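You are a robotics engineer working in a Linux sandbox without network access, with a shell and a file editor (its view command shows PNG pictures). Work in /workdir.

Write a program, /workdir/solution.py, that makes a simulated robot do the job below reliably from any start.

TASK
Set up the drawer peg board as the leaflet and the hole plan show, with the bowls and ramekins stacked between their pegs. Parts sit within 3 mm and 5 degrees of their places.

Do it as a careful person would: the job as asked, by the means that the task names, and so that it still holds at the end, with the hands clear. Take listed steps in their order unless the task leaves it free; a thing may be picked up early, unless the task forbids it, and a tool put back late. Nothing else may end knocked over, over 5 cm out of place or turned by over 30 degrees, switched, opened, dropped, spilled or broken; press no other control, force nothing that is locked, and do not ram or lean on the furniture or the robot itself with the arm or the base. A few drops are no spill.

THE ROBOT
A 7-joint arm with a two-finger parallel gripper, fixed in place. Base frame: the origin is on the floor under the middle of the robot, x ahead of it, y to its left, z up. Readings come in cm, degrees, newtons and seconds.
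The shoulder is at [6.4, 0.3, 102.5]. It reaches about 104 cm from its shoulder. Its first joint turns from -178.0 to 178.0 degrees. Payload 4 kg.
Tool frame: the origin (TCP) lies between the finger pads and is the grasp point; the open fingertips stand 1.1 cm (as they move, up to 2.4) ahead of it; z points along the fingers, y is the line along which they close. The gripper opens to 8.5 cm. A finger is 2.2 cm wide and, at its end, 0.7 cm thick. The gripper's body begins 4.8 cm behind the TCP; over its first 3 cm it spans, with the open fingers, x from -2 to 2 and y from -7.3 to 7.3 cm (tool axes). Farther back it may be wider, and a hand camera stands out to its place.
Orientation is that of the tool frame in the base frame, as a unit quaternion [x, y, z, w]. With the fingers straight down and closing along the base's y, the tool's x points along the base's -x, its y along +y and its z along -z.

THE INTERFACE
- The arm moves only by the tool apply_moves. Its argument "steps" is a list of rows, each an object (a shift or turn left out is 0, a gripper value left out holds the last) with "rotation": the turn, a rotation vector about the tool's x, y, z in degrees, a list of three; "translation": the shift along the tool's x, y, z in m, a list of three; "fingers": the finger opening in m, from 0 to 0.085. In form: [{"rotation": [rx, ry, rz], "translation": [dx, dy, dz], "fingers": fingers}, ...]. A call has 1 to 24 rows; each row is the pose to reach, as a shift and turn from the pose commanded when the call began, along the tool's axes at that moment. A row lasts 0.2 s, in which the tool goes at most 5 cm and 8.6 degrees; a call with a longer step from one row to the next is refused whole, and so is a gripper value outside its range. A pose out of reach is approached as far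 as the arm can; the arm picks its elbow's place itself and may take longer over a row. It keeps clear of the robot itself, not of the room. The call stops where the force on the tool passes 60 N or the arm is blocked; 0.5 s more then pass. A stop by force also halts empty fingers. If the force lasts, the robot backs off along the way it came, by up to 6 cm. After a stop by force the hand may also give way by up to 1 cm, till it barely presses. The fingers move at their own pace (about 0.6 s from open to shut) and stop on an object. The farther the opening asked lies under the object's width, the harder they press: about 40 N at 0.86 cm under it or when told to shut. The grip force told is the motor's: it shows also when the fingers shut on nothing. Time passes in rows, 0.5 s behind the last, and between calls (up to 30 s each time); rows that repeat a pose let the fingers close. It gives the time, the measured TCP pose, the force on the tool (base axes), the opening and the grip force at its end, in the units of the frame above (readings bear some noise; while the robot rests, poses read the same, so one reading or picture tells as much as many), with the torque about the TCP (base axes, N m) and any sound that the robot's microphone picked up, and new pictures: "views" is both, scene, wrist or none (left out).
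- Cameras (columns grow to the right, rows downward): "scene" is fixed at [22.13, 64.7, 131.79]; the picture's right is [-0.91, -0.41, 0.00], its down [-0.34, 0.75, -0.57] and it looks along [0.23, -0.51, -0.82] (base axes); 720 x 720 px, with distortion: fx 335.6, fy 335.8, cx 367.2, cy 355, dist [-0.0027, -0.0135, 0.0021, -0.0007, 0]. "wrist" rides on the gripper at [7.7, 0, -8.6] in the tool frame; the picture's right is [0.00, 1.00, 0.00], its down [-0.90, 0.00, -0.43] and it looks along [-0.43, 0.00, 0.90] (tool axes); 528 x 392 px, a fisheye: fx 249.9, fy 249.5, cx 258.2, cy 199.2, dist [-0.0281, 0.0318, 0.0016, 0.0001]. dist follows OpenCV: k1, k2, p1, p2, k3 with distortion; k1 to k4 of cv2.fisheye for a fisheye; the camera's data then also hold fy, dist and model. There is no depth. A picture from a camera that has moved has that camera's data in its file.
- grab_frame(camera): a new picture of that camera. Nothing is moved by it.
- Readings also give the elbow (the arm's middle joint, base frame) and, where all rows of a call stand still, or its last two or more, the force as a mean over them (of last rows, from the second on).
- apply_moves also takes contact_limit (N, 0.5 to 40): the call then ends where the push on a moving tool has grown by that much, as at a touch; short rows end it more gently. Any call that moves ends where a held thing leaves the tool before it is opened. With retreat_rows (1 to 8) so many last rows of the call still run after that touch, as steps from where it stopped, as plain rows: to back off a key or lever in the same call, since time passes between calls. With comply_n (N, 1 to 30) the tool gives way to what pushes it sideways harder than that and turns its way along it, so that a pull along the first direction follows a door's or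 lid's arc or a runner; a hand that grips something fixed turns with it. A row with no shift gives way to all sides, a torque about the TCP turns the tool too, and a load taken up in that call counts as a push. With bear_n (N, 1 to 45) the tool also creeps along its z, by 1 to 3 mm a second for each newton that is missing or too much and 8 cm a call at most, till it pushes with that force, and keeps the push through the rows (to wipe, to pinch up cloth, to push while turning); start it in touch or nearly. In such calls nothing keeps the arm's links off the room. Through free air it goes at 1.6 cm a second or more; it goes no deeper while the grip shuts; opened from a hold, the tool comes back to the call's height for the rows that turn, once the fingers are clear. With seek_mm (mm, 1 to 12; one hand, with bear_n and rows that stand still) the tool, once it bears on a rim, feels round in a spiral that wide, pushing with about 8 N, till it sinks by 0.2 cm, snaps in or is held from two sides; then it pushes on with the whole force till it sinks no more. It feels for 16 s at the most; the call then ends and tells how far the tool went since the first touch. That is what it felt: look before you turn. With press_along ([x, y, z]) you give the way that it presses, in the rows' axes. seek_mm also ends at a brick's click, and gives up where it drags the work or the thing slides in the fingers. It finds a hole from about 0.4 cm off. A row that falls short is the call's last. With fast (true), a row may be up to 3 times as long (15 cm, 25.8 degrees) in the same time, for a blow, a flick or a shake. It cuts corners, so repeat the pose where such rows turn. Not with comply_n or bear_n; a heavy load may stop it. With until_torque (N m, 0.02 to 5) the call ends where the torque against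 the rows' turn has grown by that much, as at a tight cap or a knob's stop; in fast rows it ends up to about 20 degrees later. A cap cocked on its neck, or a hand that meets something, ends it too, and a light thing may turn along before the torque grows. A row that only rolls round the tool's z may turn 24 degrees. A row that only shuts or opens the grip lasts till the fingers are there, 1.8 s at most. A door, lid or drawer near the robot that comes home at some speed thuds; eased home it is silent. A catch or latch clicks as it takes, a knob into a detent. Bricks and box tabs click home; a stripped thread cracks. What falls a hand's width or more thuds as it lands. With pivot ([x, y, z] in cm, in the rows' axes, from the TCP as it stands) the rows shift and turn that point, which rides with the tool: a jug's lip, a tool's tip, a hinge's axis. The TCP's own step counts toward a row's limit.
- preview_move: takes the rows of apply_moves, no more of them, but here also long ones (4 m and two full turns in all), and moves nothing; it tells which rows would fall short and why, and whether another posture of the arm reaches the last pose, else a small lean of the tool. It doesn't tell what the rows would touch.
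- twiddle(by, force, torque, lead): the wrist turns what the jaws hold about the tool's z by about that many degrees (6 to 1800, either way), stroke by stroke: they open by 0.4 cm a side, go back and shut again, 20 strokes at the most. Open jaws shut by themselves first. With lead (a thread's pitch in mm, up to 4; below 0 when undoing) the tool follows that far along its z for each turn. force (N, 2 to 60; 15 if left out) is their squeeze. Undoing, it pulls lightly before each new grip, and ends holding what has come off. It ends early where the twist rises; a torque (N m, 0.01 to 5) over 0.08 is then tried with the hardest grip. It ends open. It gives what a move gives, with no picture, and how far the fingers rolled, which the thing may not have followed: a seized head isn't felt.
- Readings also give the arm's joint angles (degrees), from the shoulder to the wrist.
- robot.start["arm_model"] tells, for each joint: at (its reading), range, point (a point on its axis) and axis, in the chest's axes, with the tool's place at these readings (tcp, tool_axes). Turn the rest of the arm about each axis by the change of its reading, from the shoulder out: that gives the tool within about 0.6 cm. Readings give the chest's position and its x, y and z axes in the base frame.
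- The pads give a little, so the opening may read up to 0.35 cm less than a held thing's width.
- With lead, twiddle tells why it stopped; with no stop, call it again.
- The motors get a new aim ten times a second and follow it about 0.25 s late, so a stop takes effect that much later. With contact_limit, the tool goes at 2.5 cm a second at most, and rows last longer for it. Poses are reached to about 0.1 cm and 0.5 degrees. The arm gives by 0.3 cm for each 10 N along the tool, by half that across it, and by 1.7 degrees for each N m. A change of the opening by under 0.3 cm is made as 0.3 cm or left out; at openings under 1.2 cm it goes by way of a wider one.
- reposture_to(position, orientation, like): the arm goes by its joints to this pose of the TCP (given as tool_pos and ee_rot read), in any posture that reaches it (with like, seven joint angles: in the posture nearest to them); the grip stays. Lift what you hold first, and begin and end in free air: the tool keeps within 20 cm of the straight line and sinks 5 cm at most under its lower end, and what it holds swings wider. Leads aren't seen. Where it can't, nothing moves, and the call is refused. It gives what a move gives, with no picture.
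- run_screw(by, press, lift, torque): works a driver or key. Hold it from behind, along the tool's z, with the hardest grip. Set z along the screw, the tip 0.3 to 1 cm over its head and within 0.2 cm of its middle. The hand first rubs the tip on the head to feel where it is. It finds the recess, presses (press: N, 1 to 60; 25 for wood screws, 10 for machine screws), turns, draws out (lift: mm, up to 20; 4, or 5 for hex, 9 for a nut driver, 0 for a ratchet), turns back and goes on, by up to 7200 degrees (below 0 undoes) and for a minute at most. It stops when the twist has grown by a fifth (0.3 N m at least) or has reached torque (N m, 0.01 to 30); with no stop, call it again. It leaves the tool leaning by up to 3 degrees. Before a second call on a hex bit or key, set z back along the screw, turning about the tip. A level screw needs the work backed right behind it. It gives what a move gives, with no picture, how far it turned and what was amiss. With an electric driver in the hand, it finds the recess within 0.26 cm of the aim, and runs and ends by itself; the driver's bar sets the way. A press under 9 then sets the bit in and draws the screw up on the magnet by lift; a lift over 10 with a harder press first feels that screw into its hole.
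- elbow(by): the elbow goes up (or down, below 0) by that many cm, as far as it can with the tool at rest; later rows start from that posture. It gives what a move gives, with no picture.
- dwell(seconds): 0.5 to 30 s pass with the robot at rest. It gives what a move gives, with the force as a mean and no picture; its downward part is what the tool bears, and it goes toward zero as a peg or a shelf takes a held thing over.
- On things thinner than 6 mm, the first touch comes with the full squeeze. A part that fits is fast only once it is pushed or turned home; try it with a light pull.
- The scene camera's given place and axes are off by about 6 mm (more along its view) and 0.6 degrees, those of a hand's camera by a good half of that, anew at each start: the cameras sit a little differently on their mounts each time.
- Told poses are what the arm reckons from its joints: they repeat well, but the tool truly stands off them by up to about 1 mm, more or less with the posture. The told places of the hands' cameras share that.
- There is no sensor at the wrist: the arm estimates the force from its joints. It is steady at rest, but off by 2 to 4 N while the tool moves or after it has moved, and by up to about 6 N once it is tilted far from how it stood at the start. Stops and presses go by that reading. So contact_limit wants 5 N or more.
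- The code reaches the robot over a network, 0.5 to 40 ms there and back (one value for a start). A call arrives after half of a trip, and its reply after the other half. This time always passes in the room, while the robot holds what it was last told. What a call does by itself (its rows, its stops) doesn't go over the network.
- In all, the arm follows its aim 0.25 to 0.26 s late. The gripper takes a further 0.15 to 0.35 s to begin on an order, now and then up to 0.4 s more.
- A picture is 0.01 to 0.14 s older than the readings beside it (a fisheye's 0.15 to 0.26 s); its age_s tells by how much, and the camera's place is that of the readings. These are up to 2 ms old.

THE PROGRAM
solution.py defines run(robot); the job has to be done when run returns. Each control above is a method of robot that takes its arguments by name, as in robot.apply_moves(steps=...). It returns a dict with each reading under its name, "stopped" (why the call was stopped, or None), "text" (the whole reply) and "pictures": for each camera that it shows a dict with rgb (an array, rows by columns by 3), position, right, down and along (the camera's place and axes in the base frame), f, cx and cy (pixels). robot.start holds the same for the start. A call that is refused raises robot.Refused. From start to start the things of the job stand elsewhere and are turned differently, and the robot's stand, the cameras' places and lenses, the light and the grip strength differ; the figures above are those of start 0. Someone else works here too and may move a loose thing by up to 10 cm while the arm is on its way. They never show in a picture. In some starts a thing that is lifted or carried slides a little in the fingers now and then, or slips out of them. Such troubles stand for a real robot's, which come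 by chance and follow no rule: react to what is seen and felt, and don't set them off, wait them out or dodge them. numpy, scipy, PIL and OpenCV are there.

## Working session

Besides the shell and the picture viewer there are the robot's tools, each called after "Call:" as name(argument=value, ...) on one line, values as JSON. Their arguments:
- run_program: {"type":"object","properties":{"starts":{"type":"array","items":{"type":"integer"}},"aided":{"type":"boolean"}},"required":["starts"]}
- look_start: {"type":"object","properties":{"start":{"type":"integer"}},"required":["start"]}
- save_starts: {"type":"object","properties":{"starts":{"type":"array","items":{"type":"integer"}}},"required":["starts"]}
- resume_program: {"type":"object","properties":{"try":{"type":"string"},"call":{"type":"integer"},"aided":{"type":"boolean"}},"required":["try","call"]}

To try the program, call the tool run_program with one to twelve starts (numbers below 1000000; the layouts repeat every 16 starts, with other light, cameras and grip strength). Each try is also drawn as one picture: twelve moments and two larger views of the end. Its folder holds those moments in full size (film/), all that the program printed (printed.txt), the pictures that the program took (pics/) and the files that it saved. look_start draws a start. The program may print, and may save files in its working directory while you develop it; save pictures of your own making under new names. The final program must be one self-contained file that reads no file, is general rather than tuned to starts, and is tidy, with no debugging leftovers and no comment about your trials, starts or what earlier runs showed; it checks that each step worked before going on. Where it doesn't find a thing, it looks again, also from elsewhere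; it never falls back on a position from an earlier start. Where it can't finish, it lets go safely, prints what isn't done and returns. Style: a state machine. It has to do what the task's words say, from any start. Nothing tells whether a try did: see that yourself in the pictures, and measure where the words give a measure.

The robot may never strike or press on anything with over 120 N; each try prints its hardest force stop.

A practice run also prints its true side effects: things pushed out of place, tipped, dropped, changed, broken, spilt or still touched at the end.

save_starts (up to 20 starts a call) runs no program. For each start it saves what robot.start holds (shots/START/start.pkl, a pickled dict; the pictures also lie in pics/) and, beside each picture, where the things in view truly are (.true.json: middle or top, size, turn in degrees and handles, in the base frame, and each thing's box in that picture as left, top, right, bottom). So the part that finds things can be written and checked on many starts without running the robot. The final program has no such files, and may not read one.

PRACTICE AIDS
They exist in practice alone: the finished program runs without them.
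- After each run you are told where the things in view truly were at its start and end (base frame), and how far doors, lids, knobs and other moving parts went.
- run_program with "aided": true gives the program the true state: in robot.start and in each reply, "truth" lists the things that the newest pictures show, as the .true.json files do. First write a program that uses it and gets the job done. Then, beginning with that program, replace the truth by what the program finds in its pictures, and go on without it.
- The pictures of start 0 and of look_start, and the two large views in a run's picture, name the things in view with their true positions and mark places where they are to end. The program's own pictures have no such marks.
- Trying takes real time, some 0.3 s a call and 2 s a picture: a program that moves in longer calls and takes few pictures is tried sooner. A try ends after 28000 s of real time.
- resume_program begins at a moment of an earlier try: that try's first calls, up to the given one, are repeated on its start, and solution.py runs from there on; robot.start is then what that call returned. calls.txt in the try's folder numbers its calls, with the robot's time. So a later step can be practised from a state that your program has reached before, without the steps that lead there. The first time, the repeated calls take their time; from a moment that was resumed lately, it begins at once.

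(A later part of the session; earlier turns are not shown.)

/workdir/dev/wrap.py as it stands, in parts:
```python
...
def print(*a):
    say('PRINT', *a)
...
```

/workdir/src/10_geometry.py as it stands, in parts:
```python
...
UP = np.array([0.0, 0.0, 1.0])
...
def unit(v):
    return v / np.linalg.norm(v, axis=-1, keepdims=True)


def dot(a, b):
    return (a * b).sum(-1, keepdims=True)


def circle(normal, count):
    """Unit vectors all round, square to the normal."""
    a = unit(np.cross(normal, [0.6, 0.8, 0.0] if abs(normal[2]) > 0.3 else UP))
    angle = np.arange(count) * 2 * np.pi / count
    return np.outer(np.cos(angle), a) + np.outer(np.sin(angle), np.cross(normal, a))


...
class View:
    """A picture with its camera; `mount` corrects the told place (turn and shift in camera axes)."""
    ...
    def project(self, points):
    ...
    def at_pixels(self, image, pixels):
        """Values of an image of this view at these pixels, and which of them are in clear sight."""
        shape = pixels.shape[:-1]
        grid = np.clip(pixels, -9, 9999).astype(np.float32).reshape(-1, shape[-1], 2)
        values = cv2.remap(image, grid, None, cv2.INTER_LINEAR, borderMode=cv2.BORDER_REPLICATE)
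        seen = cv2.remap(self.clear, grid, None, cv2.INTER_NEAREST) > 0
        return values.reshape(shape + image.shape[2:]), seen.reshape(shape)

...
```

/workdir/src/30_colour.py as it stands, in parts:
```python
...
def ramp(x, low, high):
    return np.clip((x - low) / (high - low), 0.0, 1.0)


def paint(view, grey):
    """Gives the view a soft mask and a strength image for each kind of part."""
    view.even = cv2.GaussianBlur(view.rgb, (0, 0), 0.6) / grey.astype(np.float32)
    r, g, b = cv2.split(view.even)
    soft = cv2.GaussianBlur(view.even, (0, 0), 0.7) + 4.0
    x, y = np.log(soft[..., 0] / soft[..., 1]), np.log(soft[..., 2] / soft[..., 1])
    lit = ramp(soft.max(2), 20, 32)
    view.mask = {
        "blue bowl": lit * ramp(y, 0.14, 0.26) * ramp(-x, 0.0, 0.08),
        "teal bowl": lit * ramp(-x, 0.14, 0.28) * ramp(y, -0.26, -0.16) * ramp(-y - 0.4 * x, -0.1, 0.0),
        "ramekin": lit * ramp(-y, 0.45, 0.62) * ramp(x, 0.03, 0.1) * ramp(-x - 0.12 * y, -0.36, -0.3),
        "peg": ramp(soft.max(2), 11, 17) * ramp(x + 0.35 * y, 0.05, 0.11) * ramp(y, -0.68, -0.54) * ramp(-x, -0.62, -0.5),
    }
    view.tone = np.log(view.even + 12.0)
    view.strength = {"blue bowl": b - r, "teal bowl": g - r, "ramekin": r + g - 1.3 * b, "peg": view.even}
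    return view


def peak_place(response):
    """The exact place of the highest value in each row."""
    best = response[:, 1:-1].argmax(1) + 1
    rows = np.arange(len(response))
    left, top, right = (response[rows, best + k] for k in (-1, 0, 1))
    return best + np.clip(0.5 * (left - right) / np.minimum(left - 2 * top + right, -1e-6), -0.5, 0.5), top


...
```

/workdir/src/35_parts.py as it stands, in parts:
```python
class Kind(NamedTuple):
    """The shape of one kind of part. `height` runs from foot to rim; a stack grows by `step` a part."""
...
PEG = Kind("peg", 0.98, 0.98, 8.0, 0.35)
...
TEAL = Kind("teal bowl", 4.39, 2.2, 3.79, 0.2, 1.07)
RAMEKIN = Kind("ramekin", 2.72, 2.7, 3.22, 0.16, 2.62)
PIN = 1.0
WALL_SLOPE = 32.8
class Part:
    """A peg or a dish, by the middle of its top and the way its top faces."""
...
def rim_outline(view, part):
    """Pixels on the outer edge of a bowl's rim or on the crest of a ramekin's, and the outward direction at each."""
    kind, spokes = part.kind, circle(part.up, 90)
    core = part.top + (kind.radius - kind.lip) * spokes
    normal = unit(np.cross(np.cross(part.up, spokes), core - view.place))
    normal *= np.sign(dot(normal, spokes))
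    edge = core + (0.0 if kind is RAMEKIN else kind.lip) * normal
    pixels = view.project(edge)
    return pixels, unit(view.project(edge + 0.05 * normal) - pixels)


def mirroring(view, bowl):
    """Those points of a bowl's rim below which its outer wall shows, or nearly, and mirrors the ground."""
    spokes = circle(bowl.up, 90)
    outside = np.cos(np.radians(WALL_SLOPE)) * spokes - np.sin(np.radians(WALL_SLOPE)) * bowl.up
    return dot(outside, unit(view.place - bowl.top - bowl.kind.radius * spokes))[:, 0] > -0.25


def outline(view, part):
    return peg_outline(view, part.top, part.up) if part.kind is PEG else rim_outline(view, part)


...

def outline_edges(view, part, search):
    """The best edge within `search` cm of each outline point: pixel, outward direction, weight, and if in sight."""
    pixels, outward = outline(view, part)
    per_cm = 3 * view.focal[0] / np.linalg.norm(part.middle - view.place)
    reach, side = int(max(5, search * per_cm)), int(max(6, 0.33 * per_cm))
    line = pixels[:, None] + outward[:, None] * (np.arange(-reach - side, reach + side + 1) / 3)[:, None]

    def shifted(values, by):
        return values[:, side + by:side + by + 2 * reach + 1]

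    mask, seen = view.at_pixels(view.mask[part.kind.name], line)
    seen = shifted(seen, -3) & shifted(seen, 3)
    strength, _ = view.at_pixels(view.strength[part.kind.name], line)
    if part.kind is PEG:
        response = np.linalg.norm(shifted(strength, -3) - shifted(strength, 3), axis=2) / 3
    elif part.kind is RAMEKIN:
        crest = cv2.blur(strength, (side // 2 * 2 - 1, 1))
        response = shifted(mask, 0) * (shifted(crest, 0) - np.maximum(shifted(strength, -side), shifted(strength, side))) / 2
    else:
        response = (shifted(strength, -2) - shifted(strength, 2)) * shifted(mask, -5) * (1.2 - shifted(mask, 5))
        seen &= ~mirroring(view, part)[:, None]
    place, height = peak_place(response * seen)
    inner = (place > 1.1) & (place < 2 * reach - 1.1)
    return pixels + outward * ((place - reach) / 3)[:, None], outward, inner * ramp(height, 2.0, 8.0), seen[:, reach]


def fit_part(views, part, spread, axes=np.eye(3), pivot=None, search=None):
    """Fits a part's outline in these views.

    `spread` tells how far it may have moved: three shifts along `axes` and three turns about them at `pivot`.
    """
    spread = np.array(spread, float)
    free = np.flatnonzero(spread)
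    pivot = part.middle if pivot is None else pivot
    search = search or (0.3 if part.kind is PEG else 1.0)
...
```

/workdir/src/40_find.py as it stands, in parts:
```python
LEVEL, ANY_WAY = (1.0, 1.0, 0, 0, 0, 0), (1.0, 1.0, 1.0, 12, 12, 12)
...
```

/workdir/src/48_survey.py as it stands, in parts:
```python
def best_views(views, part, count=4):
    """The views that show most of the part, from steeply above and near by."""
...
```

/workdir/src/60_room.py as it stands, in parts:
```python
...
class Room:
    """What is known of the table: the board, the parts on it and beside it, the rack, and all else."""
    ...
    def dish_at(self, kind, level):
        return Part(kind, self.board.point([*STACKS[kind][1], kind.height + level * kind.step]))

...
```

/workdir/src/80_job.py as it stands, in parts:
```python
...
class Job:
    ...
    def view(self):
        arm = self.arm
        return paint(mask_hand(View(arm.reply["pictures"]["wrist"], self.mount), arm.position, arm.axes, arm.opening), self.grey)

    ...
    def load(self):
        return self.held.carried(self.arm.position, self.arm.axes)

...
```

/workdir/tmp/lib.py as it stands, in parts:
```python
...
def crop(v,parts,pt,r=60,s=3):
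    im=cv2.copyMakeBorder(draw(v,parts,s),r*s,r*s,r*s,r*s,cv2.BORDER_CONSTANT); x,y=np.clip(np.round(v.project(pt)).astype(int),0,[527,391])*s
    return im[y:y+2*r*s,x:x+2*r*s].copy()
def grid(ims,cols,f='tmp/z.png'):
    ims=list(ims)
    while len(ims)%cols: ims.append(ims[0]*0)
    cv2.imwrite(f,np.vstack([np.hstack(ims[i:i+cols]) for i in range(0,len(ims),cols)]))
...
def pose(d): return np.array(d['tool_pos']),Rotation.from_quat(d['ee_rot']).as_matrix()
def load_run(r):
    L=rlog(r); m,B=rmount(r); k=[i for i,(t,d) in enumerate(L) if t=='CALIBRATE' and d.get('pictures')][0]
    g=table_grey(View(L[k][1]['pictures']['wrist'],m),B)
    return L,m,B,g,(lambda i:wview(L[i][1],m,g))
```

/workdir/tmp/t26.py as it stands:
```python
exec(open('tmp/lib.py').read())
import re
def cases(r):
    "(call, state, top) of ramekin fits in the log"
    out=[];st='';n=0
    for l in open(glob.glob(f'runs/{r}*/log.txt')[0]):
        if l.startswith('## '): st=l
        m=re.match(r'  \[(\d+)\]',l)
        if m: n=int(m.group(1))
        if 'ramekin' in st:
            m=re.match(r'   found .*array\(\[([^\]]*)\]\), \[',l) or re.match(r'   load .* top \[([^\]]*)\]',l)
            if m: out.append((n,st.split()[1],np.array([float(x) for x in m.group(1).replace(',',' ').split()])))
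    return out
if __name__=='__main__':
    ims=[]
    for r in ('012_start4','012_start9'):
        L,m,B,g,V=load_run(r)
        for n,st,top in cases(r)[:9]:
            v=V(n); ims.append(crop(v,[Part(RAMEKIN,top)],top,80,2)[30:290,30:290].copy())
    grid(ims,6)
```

View /workdir/tmp/z.png

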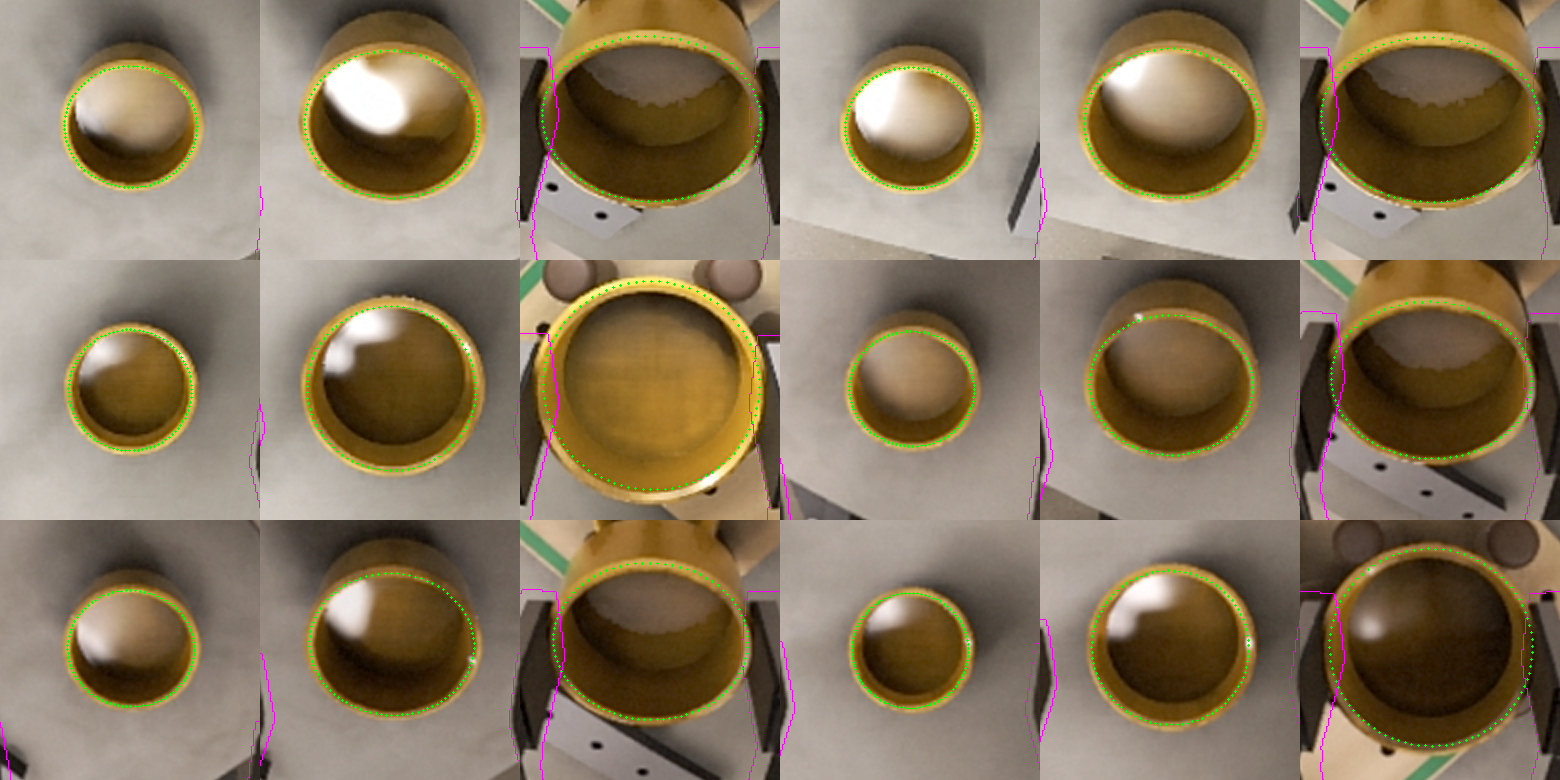

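```bash
cd /workdir; cp -r src tmp/src_012; python3 - <<'E'
import re
p='src/35_parts.py'; s=open(p).read()
s=s.replace('''    """Pixels on the outer edge of a bowl's rim or on the crest of a ramekin's, and the outward direction at each."""''','''    """Pixels on the outer edge of a dish's rim, and the outward direction at each."""''')
s=s.replace('''    edge = core + (0.0 if kind is RAMEKIN else kind.lip) * normal
''','''    edge = core + kind.lip * normal
''')
a=s.index('def mirroring'); b=s.index('def outline(view')
s=s[:a]+'''def wall_in_sight(view, dish):
    """How squarely the outer wall below each point of a dish's rim faces the camera; below zero it is hidden."""
    spokes, slope = circle(dish.up, 90), np.radians(0.0 if dish.kind is RAMEKIN else WALL_SLOPE)
    return dot(np.cos(slope) * spokes - np.sin(slope) * dish.up, unit(view.place - dish.top - dish.kind.radius * spokes))[:, 0]


'''+s[b:]
a=s.index('def outline_edges'); b=s.index('def fit_part')
s=s[:a]+'''def outline_edges(view, part, search):
    """The best edge within `search` cm of each outline point: pixel, outward direction, weight, and if in sight.

    Where a dish's outer wall shows, the rim has no clean edge: a bowl's wall mirrors the ground, and is left out;
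    on a ramekin the bright crest of the rim serves instead.
    """
    pixels, outward = outline(view, part)
    per_cm = 3 * view.focal[0] / np.linalg.norm(part.top - view.place)
    reach, band = int(max(5, search * per_cm)), int(max(6, 0.33 * per_cm))
    line = pixels[:, None] + outward[:, None] * (np.arange(-reach - 2 * band, reach + 2 * band + 1) / 3)[:, None]

    def shifted(values, by):
        return values[:, 2 * band + by:2 * band + by + 2 * reach + 1]

    mask, seen = view.at_pixels(view.mask[part.kind.name], line)
    seen = shifted(seen, -3) & shifted(seen, 3)
    strength, _ = view.at_pixels(view.strength[part.kind.name], line)
    if part.kind is PEG:
        response = np.linalg.norm(shifted(strength, -3) - shifted(strength, 3), axis=2) / 3
    else:
        response = (shifted(strength, -2) - shifted(strength, 2)) * shifted(mask, -5) * (1.2 - shifted(mask, 5))
    if part.kind is RAMEKIN:
        glow, inward = view.at_pixels(view.strength["crest"], line)[0], -round(RAMEKIN.lip * per_cm)
        crest = shifted(cv2.blur(glow, (band // 2 * 2 - 1, 1)), inward) - np.maximum(shifted(glow, inward - band), shifted(glow, inward + band))
        response = np.where(wall_in_sight(view, part)[:, None] > 0.0, shifted(mask, inward) * crest / 2, response)
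    elif part.kind is not PEG:
        seen &= wall_in_sight(view, part)[:, None] < -0.25
    place, height = peak_place(response * seen)
    inner = (place > 1.1) & (place < 2 * reach - 1.1)
    return pixels + outward * ((place - reach) / 3)[:, None], outward, inner * ramp(height, 2.0, 8.0), seen[:, reach]


'''+s[b:]
s=s.replace("per_cm = 3 * view.focal[0] / np.linalg.norm(part.top - view.place)","per_cm = 3 * view.focal[0] / np.linalg.norm((part.middle if part.kind is PEG else part.top) - view.place)")
open(p,'w').write(s)
p='src/30_colour.py'; s=open(p).read()
s=s.replace('''"ramekin": r + g - 1.3 * b, "peg": view.even}''','''"ramekin": g - 1.3 * b, "crest": r + g - 1.3 * b,
                     "peg": view.even}''')
open(p,'w').write(s)
E
cat > tmp/t27.py <<'E'
__name__='x'
exec(open('tmp/t26.py').read())
ims=[]
for r,idx in (('012_start4',(339,358,379)),('012_start9',(361,380,399)),('012_start8',(393,)),('012_start7',(412,))):
    L,m,B,g,V=load_run(r)
    for lev,i in enumerate(idx):
        v=V(i); room=Room(B)
        pl=room.dish_at(RAMEKIN,lev)
        f=fit_part([v],pl,LEVEL); f2=fit_part([v],pl,(0.7,0.7,0.5,0,0,0))
        print(r,i,(f.top-pl.top)@B.axes,round(f.share,2),(f2.top-pl.top)@B.axes,round(f2.share,2))
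        ims.append(crop(v,[f],pl.top,65,3))
grid(ims,4)
for r in ('012_start4','012_start9','012_start7','012_start8'):
    L,m,B,g,V=load_run(r)
    for n,st,top in cases(r)[:9]:
        v=V(n)
        if st=='APPROACH':
            f=fit_part([v],Part(RAMEKIN,top),LEVEL); f2=fit_part([v],f,(1,1,1,0,0,0))
            print(r,n,st,f.top,round(f.share,2),'z',f2.top[2]-B.centre[2]+1.5-3.22,round(f2.share,2))
        else:
            f=fit_part([v],Part(RAMEKIN,top),(0,0,0.5,0,0,0)); print(r,n,st,(f.top-pose(L[n][1])[0])@pose(L[n][1])[1],round(f.share,2))
E
python3 tmp/t27.py
```

```text
012_start4 339 [-0.01  0.1   0.  ] 0.42 [0.06 0.11 0.32] 0.8
012_start4 358 [0.01 0.15 0.  ] 0.53 [0.07 0.17 0.27] 0.87
012_start4 379 [0.17 0.09 0.  ] 0.34 [0.13 0.21 0.54] 0.82
012_start9 361 [-0.07  0.15  0.  ] 0.71 [-0.07  0.12  0.15] 0.79
012_start9 380 [-0.13  0.16  0.  ] 0.54 [-0.09  0.18  0.21] 0.73
012_start9 399 [-0.11 -0.03  0.  ] 0.39 [-0.12  0.12  0.67] 0.83
012_start8 393 [-0.09  0.18  0.  ] 0.56 [-0.08  0.12  0.2 ] 0.7
012_start7 412 [-0.02  0.08  0.  ] 0.59 [0.03 0.08 0.22] 0.76
012_start4 322 APPROACH [57.85  8.41 77.19] 1.0 z 0.024382171818997822 1.0
012_start4 324 APPROACH [57.88  8.43 77.19] 0.89 z 0.009355401841217859 0.88
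012_start4 330 CARRY [-0.   -0.    0.36] 0.68
012_start4 341 APPROACH [ 5.05 57.1  77.19] 1.0 z 0.11351716950819801 1.0
012_start4 343 APPROACH [ 5.07 57.09 77.19] 1.0 z 0.04716264298903505 0.98
012_start4 349 CARRY [-0.03 -0.    0.35] 0.58
012_start4 360 APPROACH [16.09 82.86 77.19] 0.71 z 0.42825111313963626 0.98
012_start4 362 APPROACH [16.08 82.87 77.19] 0.59 z 0.26579487796955314 0.93
012_start4 369 CARRY [0.66 0.   0.33] 0.65
012_start9 344 APPROACH [17.07 54.01 77.2 ] 1.0 z 0.11809772222075177 1.0
012_start9 346 APPROACH [17.1  54.02 77.2 ] 0.97 z -0.022264833919608318 0.96
012_start9 352 CARRY [-0.09 -0.    0.41] 0.73
012_start9 363 APPROACH [68.24  3.67 77.2 ] 0.96 z 0.09417386853560439 1.0
012_start9 365 APPROACH [68.27  3.64 77.2 ] 0.93 z 0.001781851014583058 0.94
012_start9 371 CARRY [ 0.05 -0.    0.96] 0.66
012_start9 382 APPROACH [24.98 78.28 77.2 ] 0.79 z 0.41227238031357993 0.97
012_start9 384 APPROACH [24.98 78.29 77.2 ] 0.8 z 0.20320655348238725 0.96
012_start9 390 CARRY [ 0.57 -0.01  0.2 ] 0.52
012_start7 395 APPROACH [61.23 12.56 77.15] 0.98 z -0.038859843161803465 0.97
012_start7 397 APPROACH [61.24 12.54 77.15] 0.86 z -0.04470473903364924 0.84
012_start7 403 CARRY [ 0.07 -0.    0.48] 0.58
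012_start7 433 APPROACH [ 8.65 72.3  77.19] 0.83 z 0.1444882332036017 0.86
012_start7 435 APPROACH [ 8.62 72.3  77.19] 0.86 z 0.09487418169982087 0.9
012_start7 461 APPROACH [ 6.59 69.46 77.17] 0.97 z 0.06170891174080717 0.98
012_start7 463 APPROACH [ 6.62 69.43 77.17] 1.0 z 0.04504021054790863 1.0
012_start7 487 APPROACH [17.16 83.23 77.2 ] 0.7 z 0.5066450051399856 0.93
012_start7 489 APPROACH [17.18 83.23 77.2 ] 0.72 z 0.30275397486187083 0.96
012_start8 376 APPROACH [14.83 54.45 77.2 ] 0.89 z 0.20821845384057136 0.97
012_start8 378 APPROACH [14.8  54.45 77.2 ] 0.76 z 0.03582863172266437 0.8
012_start8 384 CARRY [0.02 0.   0.72] 0.87
012_start8 395 APPROACH [65.76  1.   77.2 ] 1.0 z 0.06790440746975301 1.0
012_start8 397 APPROACH [65.78  0.97 77.2 ] 0.87 z 0.0032485760774521033 0.86
012_start8 403 CARRY [-0.07 -0.    0.33] 0.77
012_start8 413 CARRY [-0.04  0.    0.22] 0.54
012_start8 418 CARRY [0.01 0.   0.28] 0.77
012_start8 427 APPROACH [68.62  4.64 77.18] 0.99 z 0.03254931414445972 1.0
```

View /workdir/tmp/z.png

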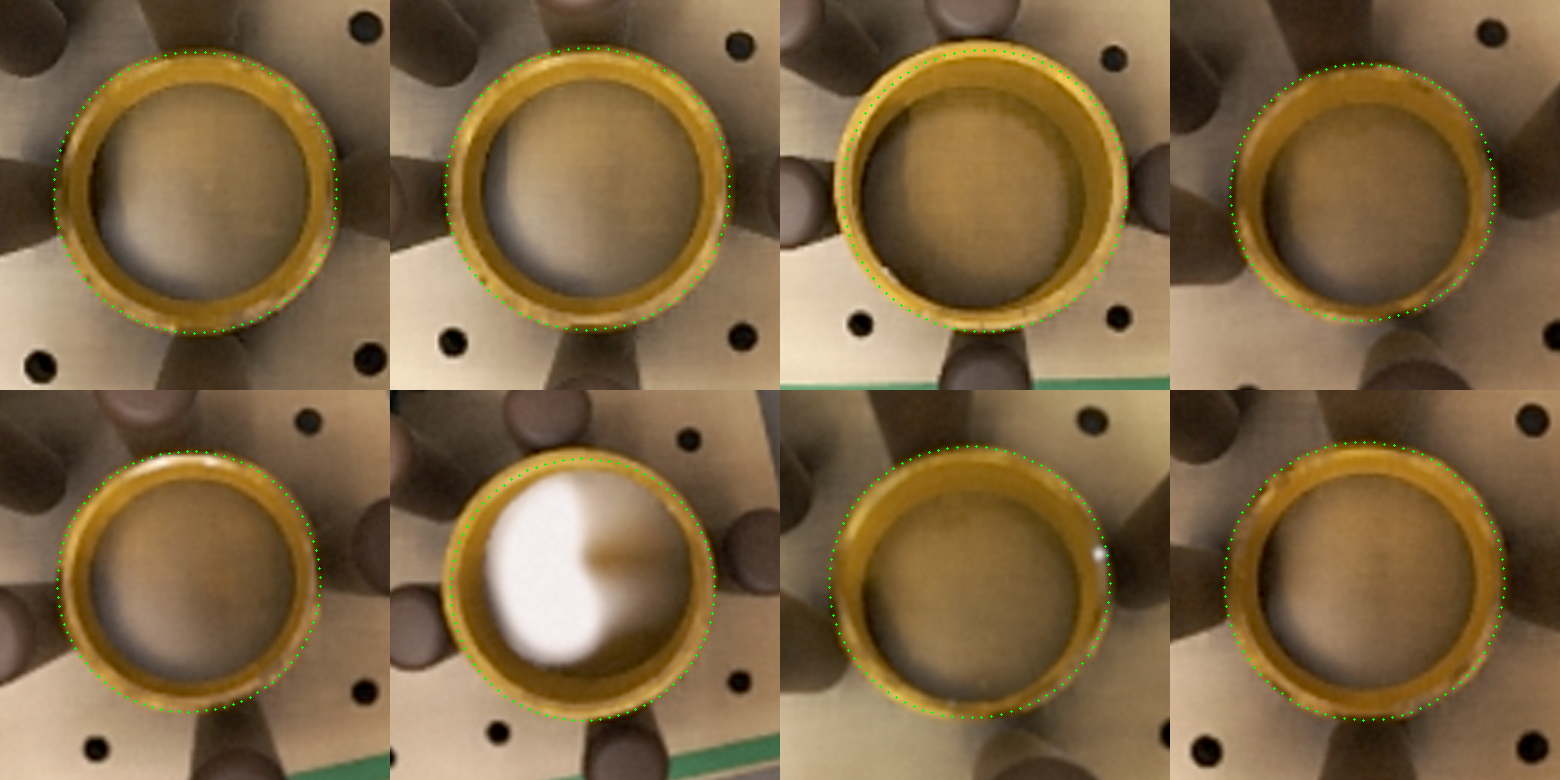

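```bash
cd /workdir; sed -i 's/RAMEKIN = Kind("ramekin", 2.72, 2.7, 3.22, 0.16, 2.62)/RAMEKIN = Kind("ramekin", 2.77, 2.7, 3.22, 0.18, 2.62)/' src/35_parts.py; cat > tmp/t27.py <<'E'
__name__='x'
exec(open('tmp/t26.py').read())
ims=[]
for r,idx in (('012_start4',(339,358,379)),('012_start9',(361,380,399)),('012_start8',(393,)),('012_start7',(412,))):
    L,m,B,g,V=load_run(r)
    for lev,i in enumerate(idx):
        v=V(i); room=Room(B)
        pl=room.dish_at(RAMEKIN,lev)
        f=fit_part([v],pl,LEVEL); f2=fit_part([v],pl,(0.7,0.7,0.5,0,0,0))
        print(r,i,(f.top-pl.top)@B.axes,round(f.share,2),(f2.top-pl.top)@B.axes,round(f2.share,2))
for r in ('012_start4','012_start9','012_start7','011_start0','011_start1'):
    L,m,B,g,V=load_run(r)
    idx=[i for i,(t,d) in enumerate(L) if t=='SURVEY' and d.get('pictures')][-12:]
    vs=[V(i) for i in idx]; room=Room(B); pl=room.dish_at(RAMEKIN,2)
    bv=best_views(vs,pl,6)
    f=fit_part(bv,pl,ANY_WAY,pivot=pl.top); print(r,'final top',(f.top-pl.top)@B.axes,round(f.lean,1),f.shares.mean(1))
    ims+= [crop(v,[f],pl.top-2*UP,45,3) for v in bv[:6]]
grid(ims,6)
for r in ('012_start4','012_start9','012_start7','012_start8'):
    L,m,B,g,V=load_run(r)
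    for n,st,top in cases(r)[:9]:
        v=V(n); R=pose(L[n][1])[1]
        if st=='APPROACH':
            f=fit_part([v],Part(RAMEKIN,top),LEVEL); f2=fit_part([v],f,(1,1,1,0,0,0))
            print(r,n,st,f.top,(f.top-top)@R,round(f.share,2),'z',round(f2.top[2]-B.centre[2]+1.5-3.22,2),round(f2.share,2))
        else:
            f=fit_part([v],Part(RAMEKIN,top),(0.3,0,0.5,0,0,0),R); print(r,n,st,(f.top-pose(L[n][1])[0])@R,round(f.share,2))
E
python3 tmp/t27.py
```

```text
012_start4 339 [0.05 0.11 0.  ] 0.8 [0.06 0.11 0.06] 0.79
012_start4 358 [0.06 0.17 0.  ] 0.87 [0.06 0.16 0.01] 0.86
012_start4 379 [0.16 0.18 0.  ] 0.48 [0.12 0.21 0.29] 0.84
012_start9 361 [-0.05  0.12  0.  ] 0.82 [-0.07  0.15 -0.12] 0.78
012_start9 380 [-0.1   0.18  0.  ] 0.8 [-0.1   0.18 -0.06] 0.76
012_start9 399 [-0.17  0.2   0.  ] 0.42 [-0.13  0.12  0.4 ] 0.86
012_start8 393 [-0.06  0.15  0.  ] 0.73 [-0.07  0.16 -0.05] 0.73
012_start7 412 [0.03 0.08 0.  ] 0.79 [ 0.03  0.08 -0.03] 0.79
012_start4 final top [0.14 0.14 0.21] 7.4 [0.64 0.59 0.42 0.76 0.72 0.7 ]
012_start9 final top [-0.21  0.03  0.21] 10.0 [0.77 0.48 0.46 0.84 0.54 0.82]
012_start7 final top [-0.09  0.09  0.05] 3.6 [0.86 0.76 0.79 0.7  0.74 0.71]
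011_start0 final top [-0.07  0.01 -0.16] 5.2 [0.77 0.58 0.52 0.67 0.72 0.79]
011_start1 final top [ 0.05 -0.07  0.08] 4.2 [0.66 0.46 0.   0.08 0.   0.82]
012_start4 322 APPROACH [57.86  8.41 77.19] [ 0.03  0.03 -0.  ] 0.96 z -0.23 1.0
012_start4 324 APPROACH [57.86  8.42 77.19] [0.04 0.01 0.  ] 0.72 z -0.19 0.88
012_start4 330 CARRY [-0.13 -0.    0.52] 0.63
012_start4 341 APPROACH [ 5.07 57.11 77.19] [0.03 0.   0.  ] 0.97 z -0.15 1.0
012_start4 343 APPROACH [ 5.07 57.1  77.19] [0.03 0.   0.  ] 0.87 z -0.15 0.94
012_start4 349 CARRY [-0.11 -0.    0.46] 0.61
012_start4 360 APPROACH [16.14 82.89 77.19] [0.06 0.04 0.03] 0.98 z 0.07 0.98
012_start4 362 APPROACH [16.14 82.86 77.19] [0.05 0.04 0.02] 0.93 z 0.01 0.93
012_start4 369 CARRY [0.52 0.   0.5 ] 0.68
012_start9 344 APPROACH [17.08 54.02 77.2 ] [0.01 0.01 0.  ] 1.0 z -0.16 1.0
012_start9 346 APPROACH [17.08 54.01 77.2 ] [ 0.02 -0.    0.  ] 0.78 z -0.24 0.96
012_start9 352 CARRY [-0.19 -0.    0.55] 0.76
012_start9 363 APPROACH [68.26  3.66 77.2 ] [0.04 0.01 0.  ] 0.93 z -0.17 1.0
012_start9 365 APPROACH [68.3   3.62 77.2 ] [0.07 0.03 0.  ] 0.81 z -0.21 0.97
012_start9 371 CARRY [-0.09 -0.    1.17] 0.7
012_start9 382 APPROACH [24.99 78.32 77.2 ] [0.03 0.07 0.02] 0.94 z 0.03 0.97
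012_start9 384 APPROACH [25.   78.32 77.2 ] [0.03 0.06 0.01] 0.93 z -0.08 0.96
012_start9 390 CARRY [ 0.5  -0.    0.32] 0.62
012_start7 395 APPROACH [61.22 12.56 77.15] [ 0.01  0.01 -0.  ] 0.83 z -0.29 0.98
012_start7 397 APPROACH [61.2  12.54 77.15] [ 0.02  0.01 -0.  ] 0.57 z -0.26 0.89
012_start7 403 CARRY [ 0.05 -0.    0.52] 0.76
012_start7 433 APPROACH [ 8.66 72.34 77.19] [0.02 0.09 0.  ] 0.9 z -0.15 0.82
012_start7 435 APPROACH [ 8.62 72.33 77.19] [0.03 0.07 0.  ] 0.84 z -0.12 0.88
012_start7 461 APPROACH [ 6.63 69.49 77.17] [ 0.06 -0.03  0.01] 0.81 z -0.22 0.92
012_start7 463 APPROACH [ 6.61 69.43 77.17] [ 0.01 -0.01  0.  ] 0.93 z -0.17 1.0
012_start7 487 APPROACH [17.21 83.23 77.2 ] [0.08 0.04 0.04] 0.92 z 0.13 0.96
012_start7 489 APPROACH [17.22 83.24 77.2 ] [0.06 0.04 0.04] 0.97 z 0.03 0.97
012_start8 376 APPROACH [14.83 54.47 77.2 ] [-0.01  0.05  0.  ] 0.98 z -0.07 0.97
012_start8 378 APPROACH [14.81 54.5  77.2 ] [0.05 0.08 0.  ] 0.68 z -0.17 0.77
012_start8 384 CARRY [-0.08  0.    0.86] 0.87
012_start8 395 APPROACH [65.8  1.  77.2] [ 0.06 -0.    0.  ] 0.87 z -0.2 1.0
012_start8 397 APPROACH [65.78  0.96 77.2 ] [ 0.06  0.03 -0.  ] 0.7 z -0.2 0.86
012_start8 403 CARRY [-0.24 -0.    0.55] 0.77
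012_start8 413 CARRY [0.04 0.   0.19] 0.68
012_start8 418 CARRY [-0.04  0.    0.37] 0.79
012_start8 427 APPROACH [68.65  4.64 77.18] [0.05 0.01 0.  ] 0.93 z -0.24 1.0
```

View /workdir/tmp/z.png

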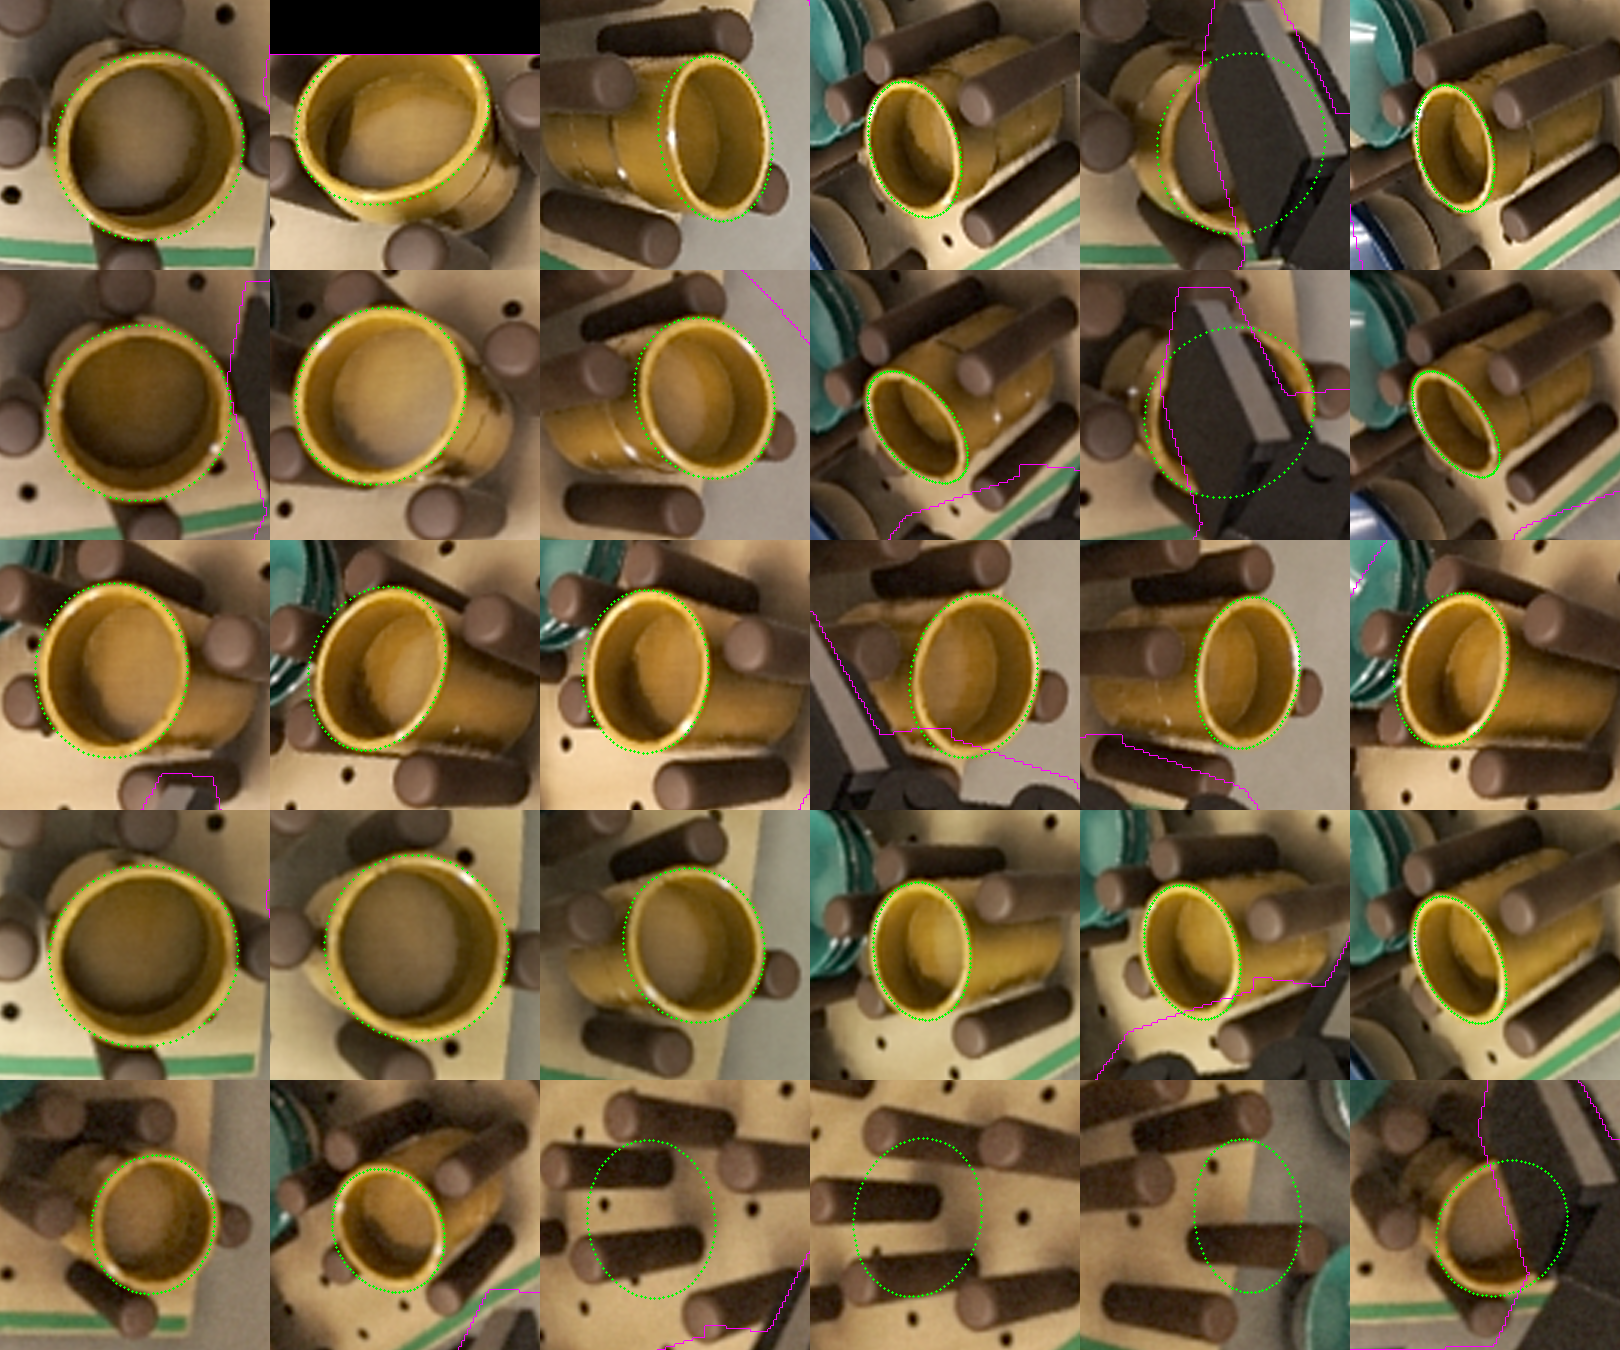

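```bash
cd /workdir; cat > tmp/t28.py <<'E'
__name__='x'
exec(open('tmp/t26.py').read())
sets=[]
for r in ('012_start4','012_start9','012_start7','012_start8'):
    L,m,B,g,V=load_run(r)
    idx=[i for i,(t,d) in enumerate(L) if t=='SURVEY' and d.get('pictures')][:12]
    vs=[V(i) for i in idx]
    cs=[c for c in cases(r) if c[1]=='APPROACH'][:(6 if r[-1] in '49' else 4 if r[-1]=='8' else 2)]
    for a,b in zip(cs[::2],cs[1::2]):
        p=Part(RAMEKIN,[*b[2][:2],B.centre[2]-1.5+3.22])
        sets.append((r,best_views(vs,p,4)+[V(a[0]),V(b[0])],p))
pickle.dump([(r,[(v.picture,v.clear,v.place,v.axes,v.mask,v.strength) for v in vs],p.top) for r,vs,p in sets],open('tmp/ram.pkl','wb'))
rows=[]
for r,vs,p in sets:
    f=fit_part(vs,p,(1,1,1,0,0,0)); f2=fit_part(vs,f,ANY_WAY,pivot=f.top)
    print(r,f.top-p.top,f.shares.mean(1),round(f2.lean,1))
    for v in vs:
        e=outline_edges(v,f,0.25); gp=dot(e[0]-outline(v,f)[0],e[1])[:,0]; ok=(e[2]>0.5)&e[3]
        d=np.linalg.norm(f.top-v.place); w=wall_in_sight(v,f)
        rows+=[(a,b*d/250,d,unit(v.place-f.top)[2]) for a,b in zip(w[ok],gp[ok])]
rows=np.array(rows)
for lo in np.arange(-0.8,0.7,0.1):
    k=(rows[:,0]>=lo)&(rows[:,0]<lo+0.1)
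    print(round(lo,1),k.sum(),[ (np.round(np.median(rows[k&q,1]),3),np.round(np.std(rows[k&q,1]),2)) for q in (rows[:,2]<17,rows[:,2]>=17) if (k&q).sum()>5])
E
python3 tmp/t28.py | sed 's/np.float64//g'
```

```text
012_start4 [ 0.02 -0.03 -0.13] [0.94 0.79 0.58 0.68 0.92 0.82] 3.9
012_start4 [-0.01 -0.03 -0.14] [0.86 0.87 0.93 0.69 1.   0.94] 2.2
012_start4 [ 0.03  0.07 -0.01] [0.78 0.7  0.74 0.86 0.93 0.93] 1.5
012_start9 [ 0.    0.01 -0.13] [0.89 0.8  0.8  0.52 1.   0.81] 3.2
012_start9 [-0.02 -0.   -0.15] [0.86 0.8  0.46 0.4  0.98 0.93] 3.9
012_start9 [ 0.03  0.05 -0.05] [0.79 0.71 0.69 1.   0.93 0.96] 4.6
012_start7 [ 0.01 -0.02 -0.18] [0.7  0.6  0.74 0.39 0.89 0.79] 3.6
012_start8 [ 0.08  0.03 -0.09] [0.56 0.51 0.77 0.57 0.97 0.77] 2.0
012_start8 [ 0.07 -0.   -0.07] [0.68 0.67 0.92 0.33 0.84 0.74] 3.9
-0.8 21 [((-0.181), (0.04))]
-0.7 113 [((-0.014), (0.01)), ((-0.169), (0.05))]
-0.6 167 [((-0.005), (0.01)), ((-0.021), (0.08))]
-0.5 338 [((0.003), (0.03)), ((-0.01), (0.06))]
-0.4 408 [((0.01), (0.02)), ((-0.013), (0.06))]
-0.3 514 [((0.001), (0.02)), ((-0.008), (0.06))]
-0.2 469 [((0.0), (0.02)), ((-0.007), (0.07))]
-0.1 483 [((-0.01), (0.04)), ((-0.005), (0.07))]
-0.0 399 [((-0.017), (0.03)), ((-0.033), (0.06))]
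0.1 416 [((-0.009), (0.03)), ((-0.04), (0.06))]
0.2 348 [((-0.032), (0.05)), ((-0.054), (0.06))]
0.3 175 [((-0.084), (0.04)), ((-0.05), (0.08))]
0.4 40 [((0.03), (0.11))]
0.5 46 [((0.049), (0.13))]
0.6 28 [((-0.102), (0.1))]
```

```bash
cd /workdir; python3 - <<'E'
p='src/35_parts.py'; s=open(p).read()
a=s.index('        glow, inward ='); b=s.index('    elif part.kind is not PEG:')
s=s[:a]+'''        line = line + (view.project(part.top + CREST_RADIUS * circle(part.up, 90)) - pixels)[:, None]
        glow, mask = (view.at_pixels(image, line)[0] for image in (view.strength["crest"], view.mask[RAMEKIN.name]))
        crest = shifted(cv2.blur(glow, (band // 2 * 2 - 1, 1)), 0) - np.maximum(shifted(glow, -band), shifted(glow, band))
        response = np.where(wall_in_sight(view, part)[:, None] > 0.0, shifted(mask, 0) * crest / 2, response)
'''+s[b:]
s=s.replace("np.arange(-reach - 2 * band, reach + 2 * band + 1)","np.arange(-reach - band, reach + band + 1)").replace("values[:, 2 * band + by:2 * band + by + 2 * reach + 1]","values[:, band + by:band + by + 2 * reach + 1]")
s=s.replace('RAMEKIN = Kind("ramekin", 2.77, 2.7, 3.22, 0.18, 2.62)','RAMEKIN = Kind("ramekin", 2.77, 2.7, 3.22, 0.05, 2.62)\nCREST_RADIUS = 2.58')
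open(p,'w').write(s)
E
cat > tmp/t28.py <<'E'
exec(open('tmp/lib.py').read())
sets=[]
for r,vv,top in pickle.load(open('tmp/ram.pkl','rb')):
    vs=[]
    for pic,clear,place,axes,mask,strength in vv:
        v=View(pic); v.clear,v.place,v.axes,v.mask,v.strength=clear,place,axes,mask,strength; vs.append(v)
    sets.append((r,vs,top))
import sys
for R,lip,c in eval(sys.argv[1]):
    RAMEKIN=RAMEKIN._replace(radius=R,lip=lip); CREST_RADIUS=c
    rows=[];zs=[];ls=[];sh=[];dx=[]
    for r,vs,top in sets:
        p=Part(RAMEKIN,top)
        f=fit_part(vs,p,(1,1,1,0,0,0)); f2=fit_part(vs,f,ANY_WAY,pivot=f.top)
        zs.append(f.top[2]-top[2]); ls.append(f2.lean); sh.append(f.shares.mean())
        for v in vs:
            e=outline_edges(v,f,0.25); gp=dot(e[0]-outline(v,f)[0],e[1])[:,0]; ok=(e[2]>0.5)&e[3]
            d=np.linalg.norm(f.top-v.place); w=wall_in_sight(v,f)
            rows+=[(a,b*d/250) for a,b in zip(w[ok],gp[ok])]
    rows=np.array(rows)
    print(R,lip,c,'z',np.array(zs),'lean',np.round(ls,1),'share',np.mean(sh).round(2))
    print('   ',np.array([100*np.median(rows[(rows[:,0]>=lo)&(rows[:,0]<lo+0.1),1]) for lo in np.arange(-0.8,0.6,0.1)]).round(0))
E
python3 tmp/t28.py "[(2.77,0.05,2.58),(2.77,0.05,2.63),(2.77,0.05,2.53),(2.75,0.02,2.58),(2.77,0.1,2.58)]"
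```

```text
2.77 0.05 2.58 z [-0.1  -0.08 -0.01 -0.08 -0.11 -0.05 -0.14 -0.05 -0.04] lean [2.5 1.3 2.4 2.4 2.8 4.4 2.3 1.7 2.3] share 0.8
    [-13.  -1.  -1.  -0.  -1.  -1.  -0.  -1.  -2.  -1.  -3.  -5.   5.   9.]
2.77 0.05 2.63 z [-0.09 -0.14  0.02 -0.15 -0.12 -0.03 -0.17 -0.06 -0.05] lean [4.2 2.2 1.4 3.4 4.7 4.4 3.8 2.2 3.9] share 0.74
    [-15.  -2.  -1.  -1.  -1.  -1.  -1.  -0.  -6.  -5.  -6.  -8.   3.   5.]
2.77 0.05 2.53 z [-0.08 -0.04 -0.03 -0.02 -0.09 -0.08 -0.1  -0.03 -0.02] lean [1.1 1.5 3.9 1.7 1.6 4.2 1.2 2.4 0.5] share 0.81
    [-12.  -0.   0.   1.  -0.  -1.  -0.  -1.   2.   2.   0.  -1.   5.  11.]
2.75 0.02 2.58 z [-0.05 -0.02  0.06 -0.02 -0.06  0.02 -0.09  0.    0.02] lean [2.2 1.2 3.1 2.1 2.4 4.1 2.3 1.6 1.9] share 0.81
    [-17.  -1.  -1.  -0.  -0.  -0.   1.   1.  -2.  -1.  -2.  -4.   6.  11.]
2.77 0.1 2.58 z [-0.11 -0.1  -0.01 -0.1  -0.12 -0.06 -0.15 -0.06 -0.05] lean [2.7 1.4 2.4 2.6 3.  4.5 2.6 1.7 2.5] share 0.8
    [-14.  -1.  -1.  -0.  -1.  -1.  -0.  -1.  -2.  -2.  -3.  -5.   5.   8.]
```

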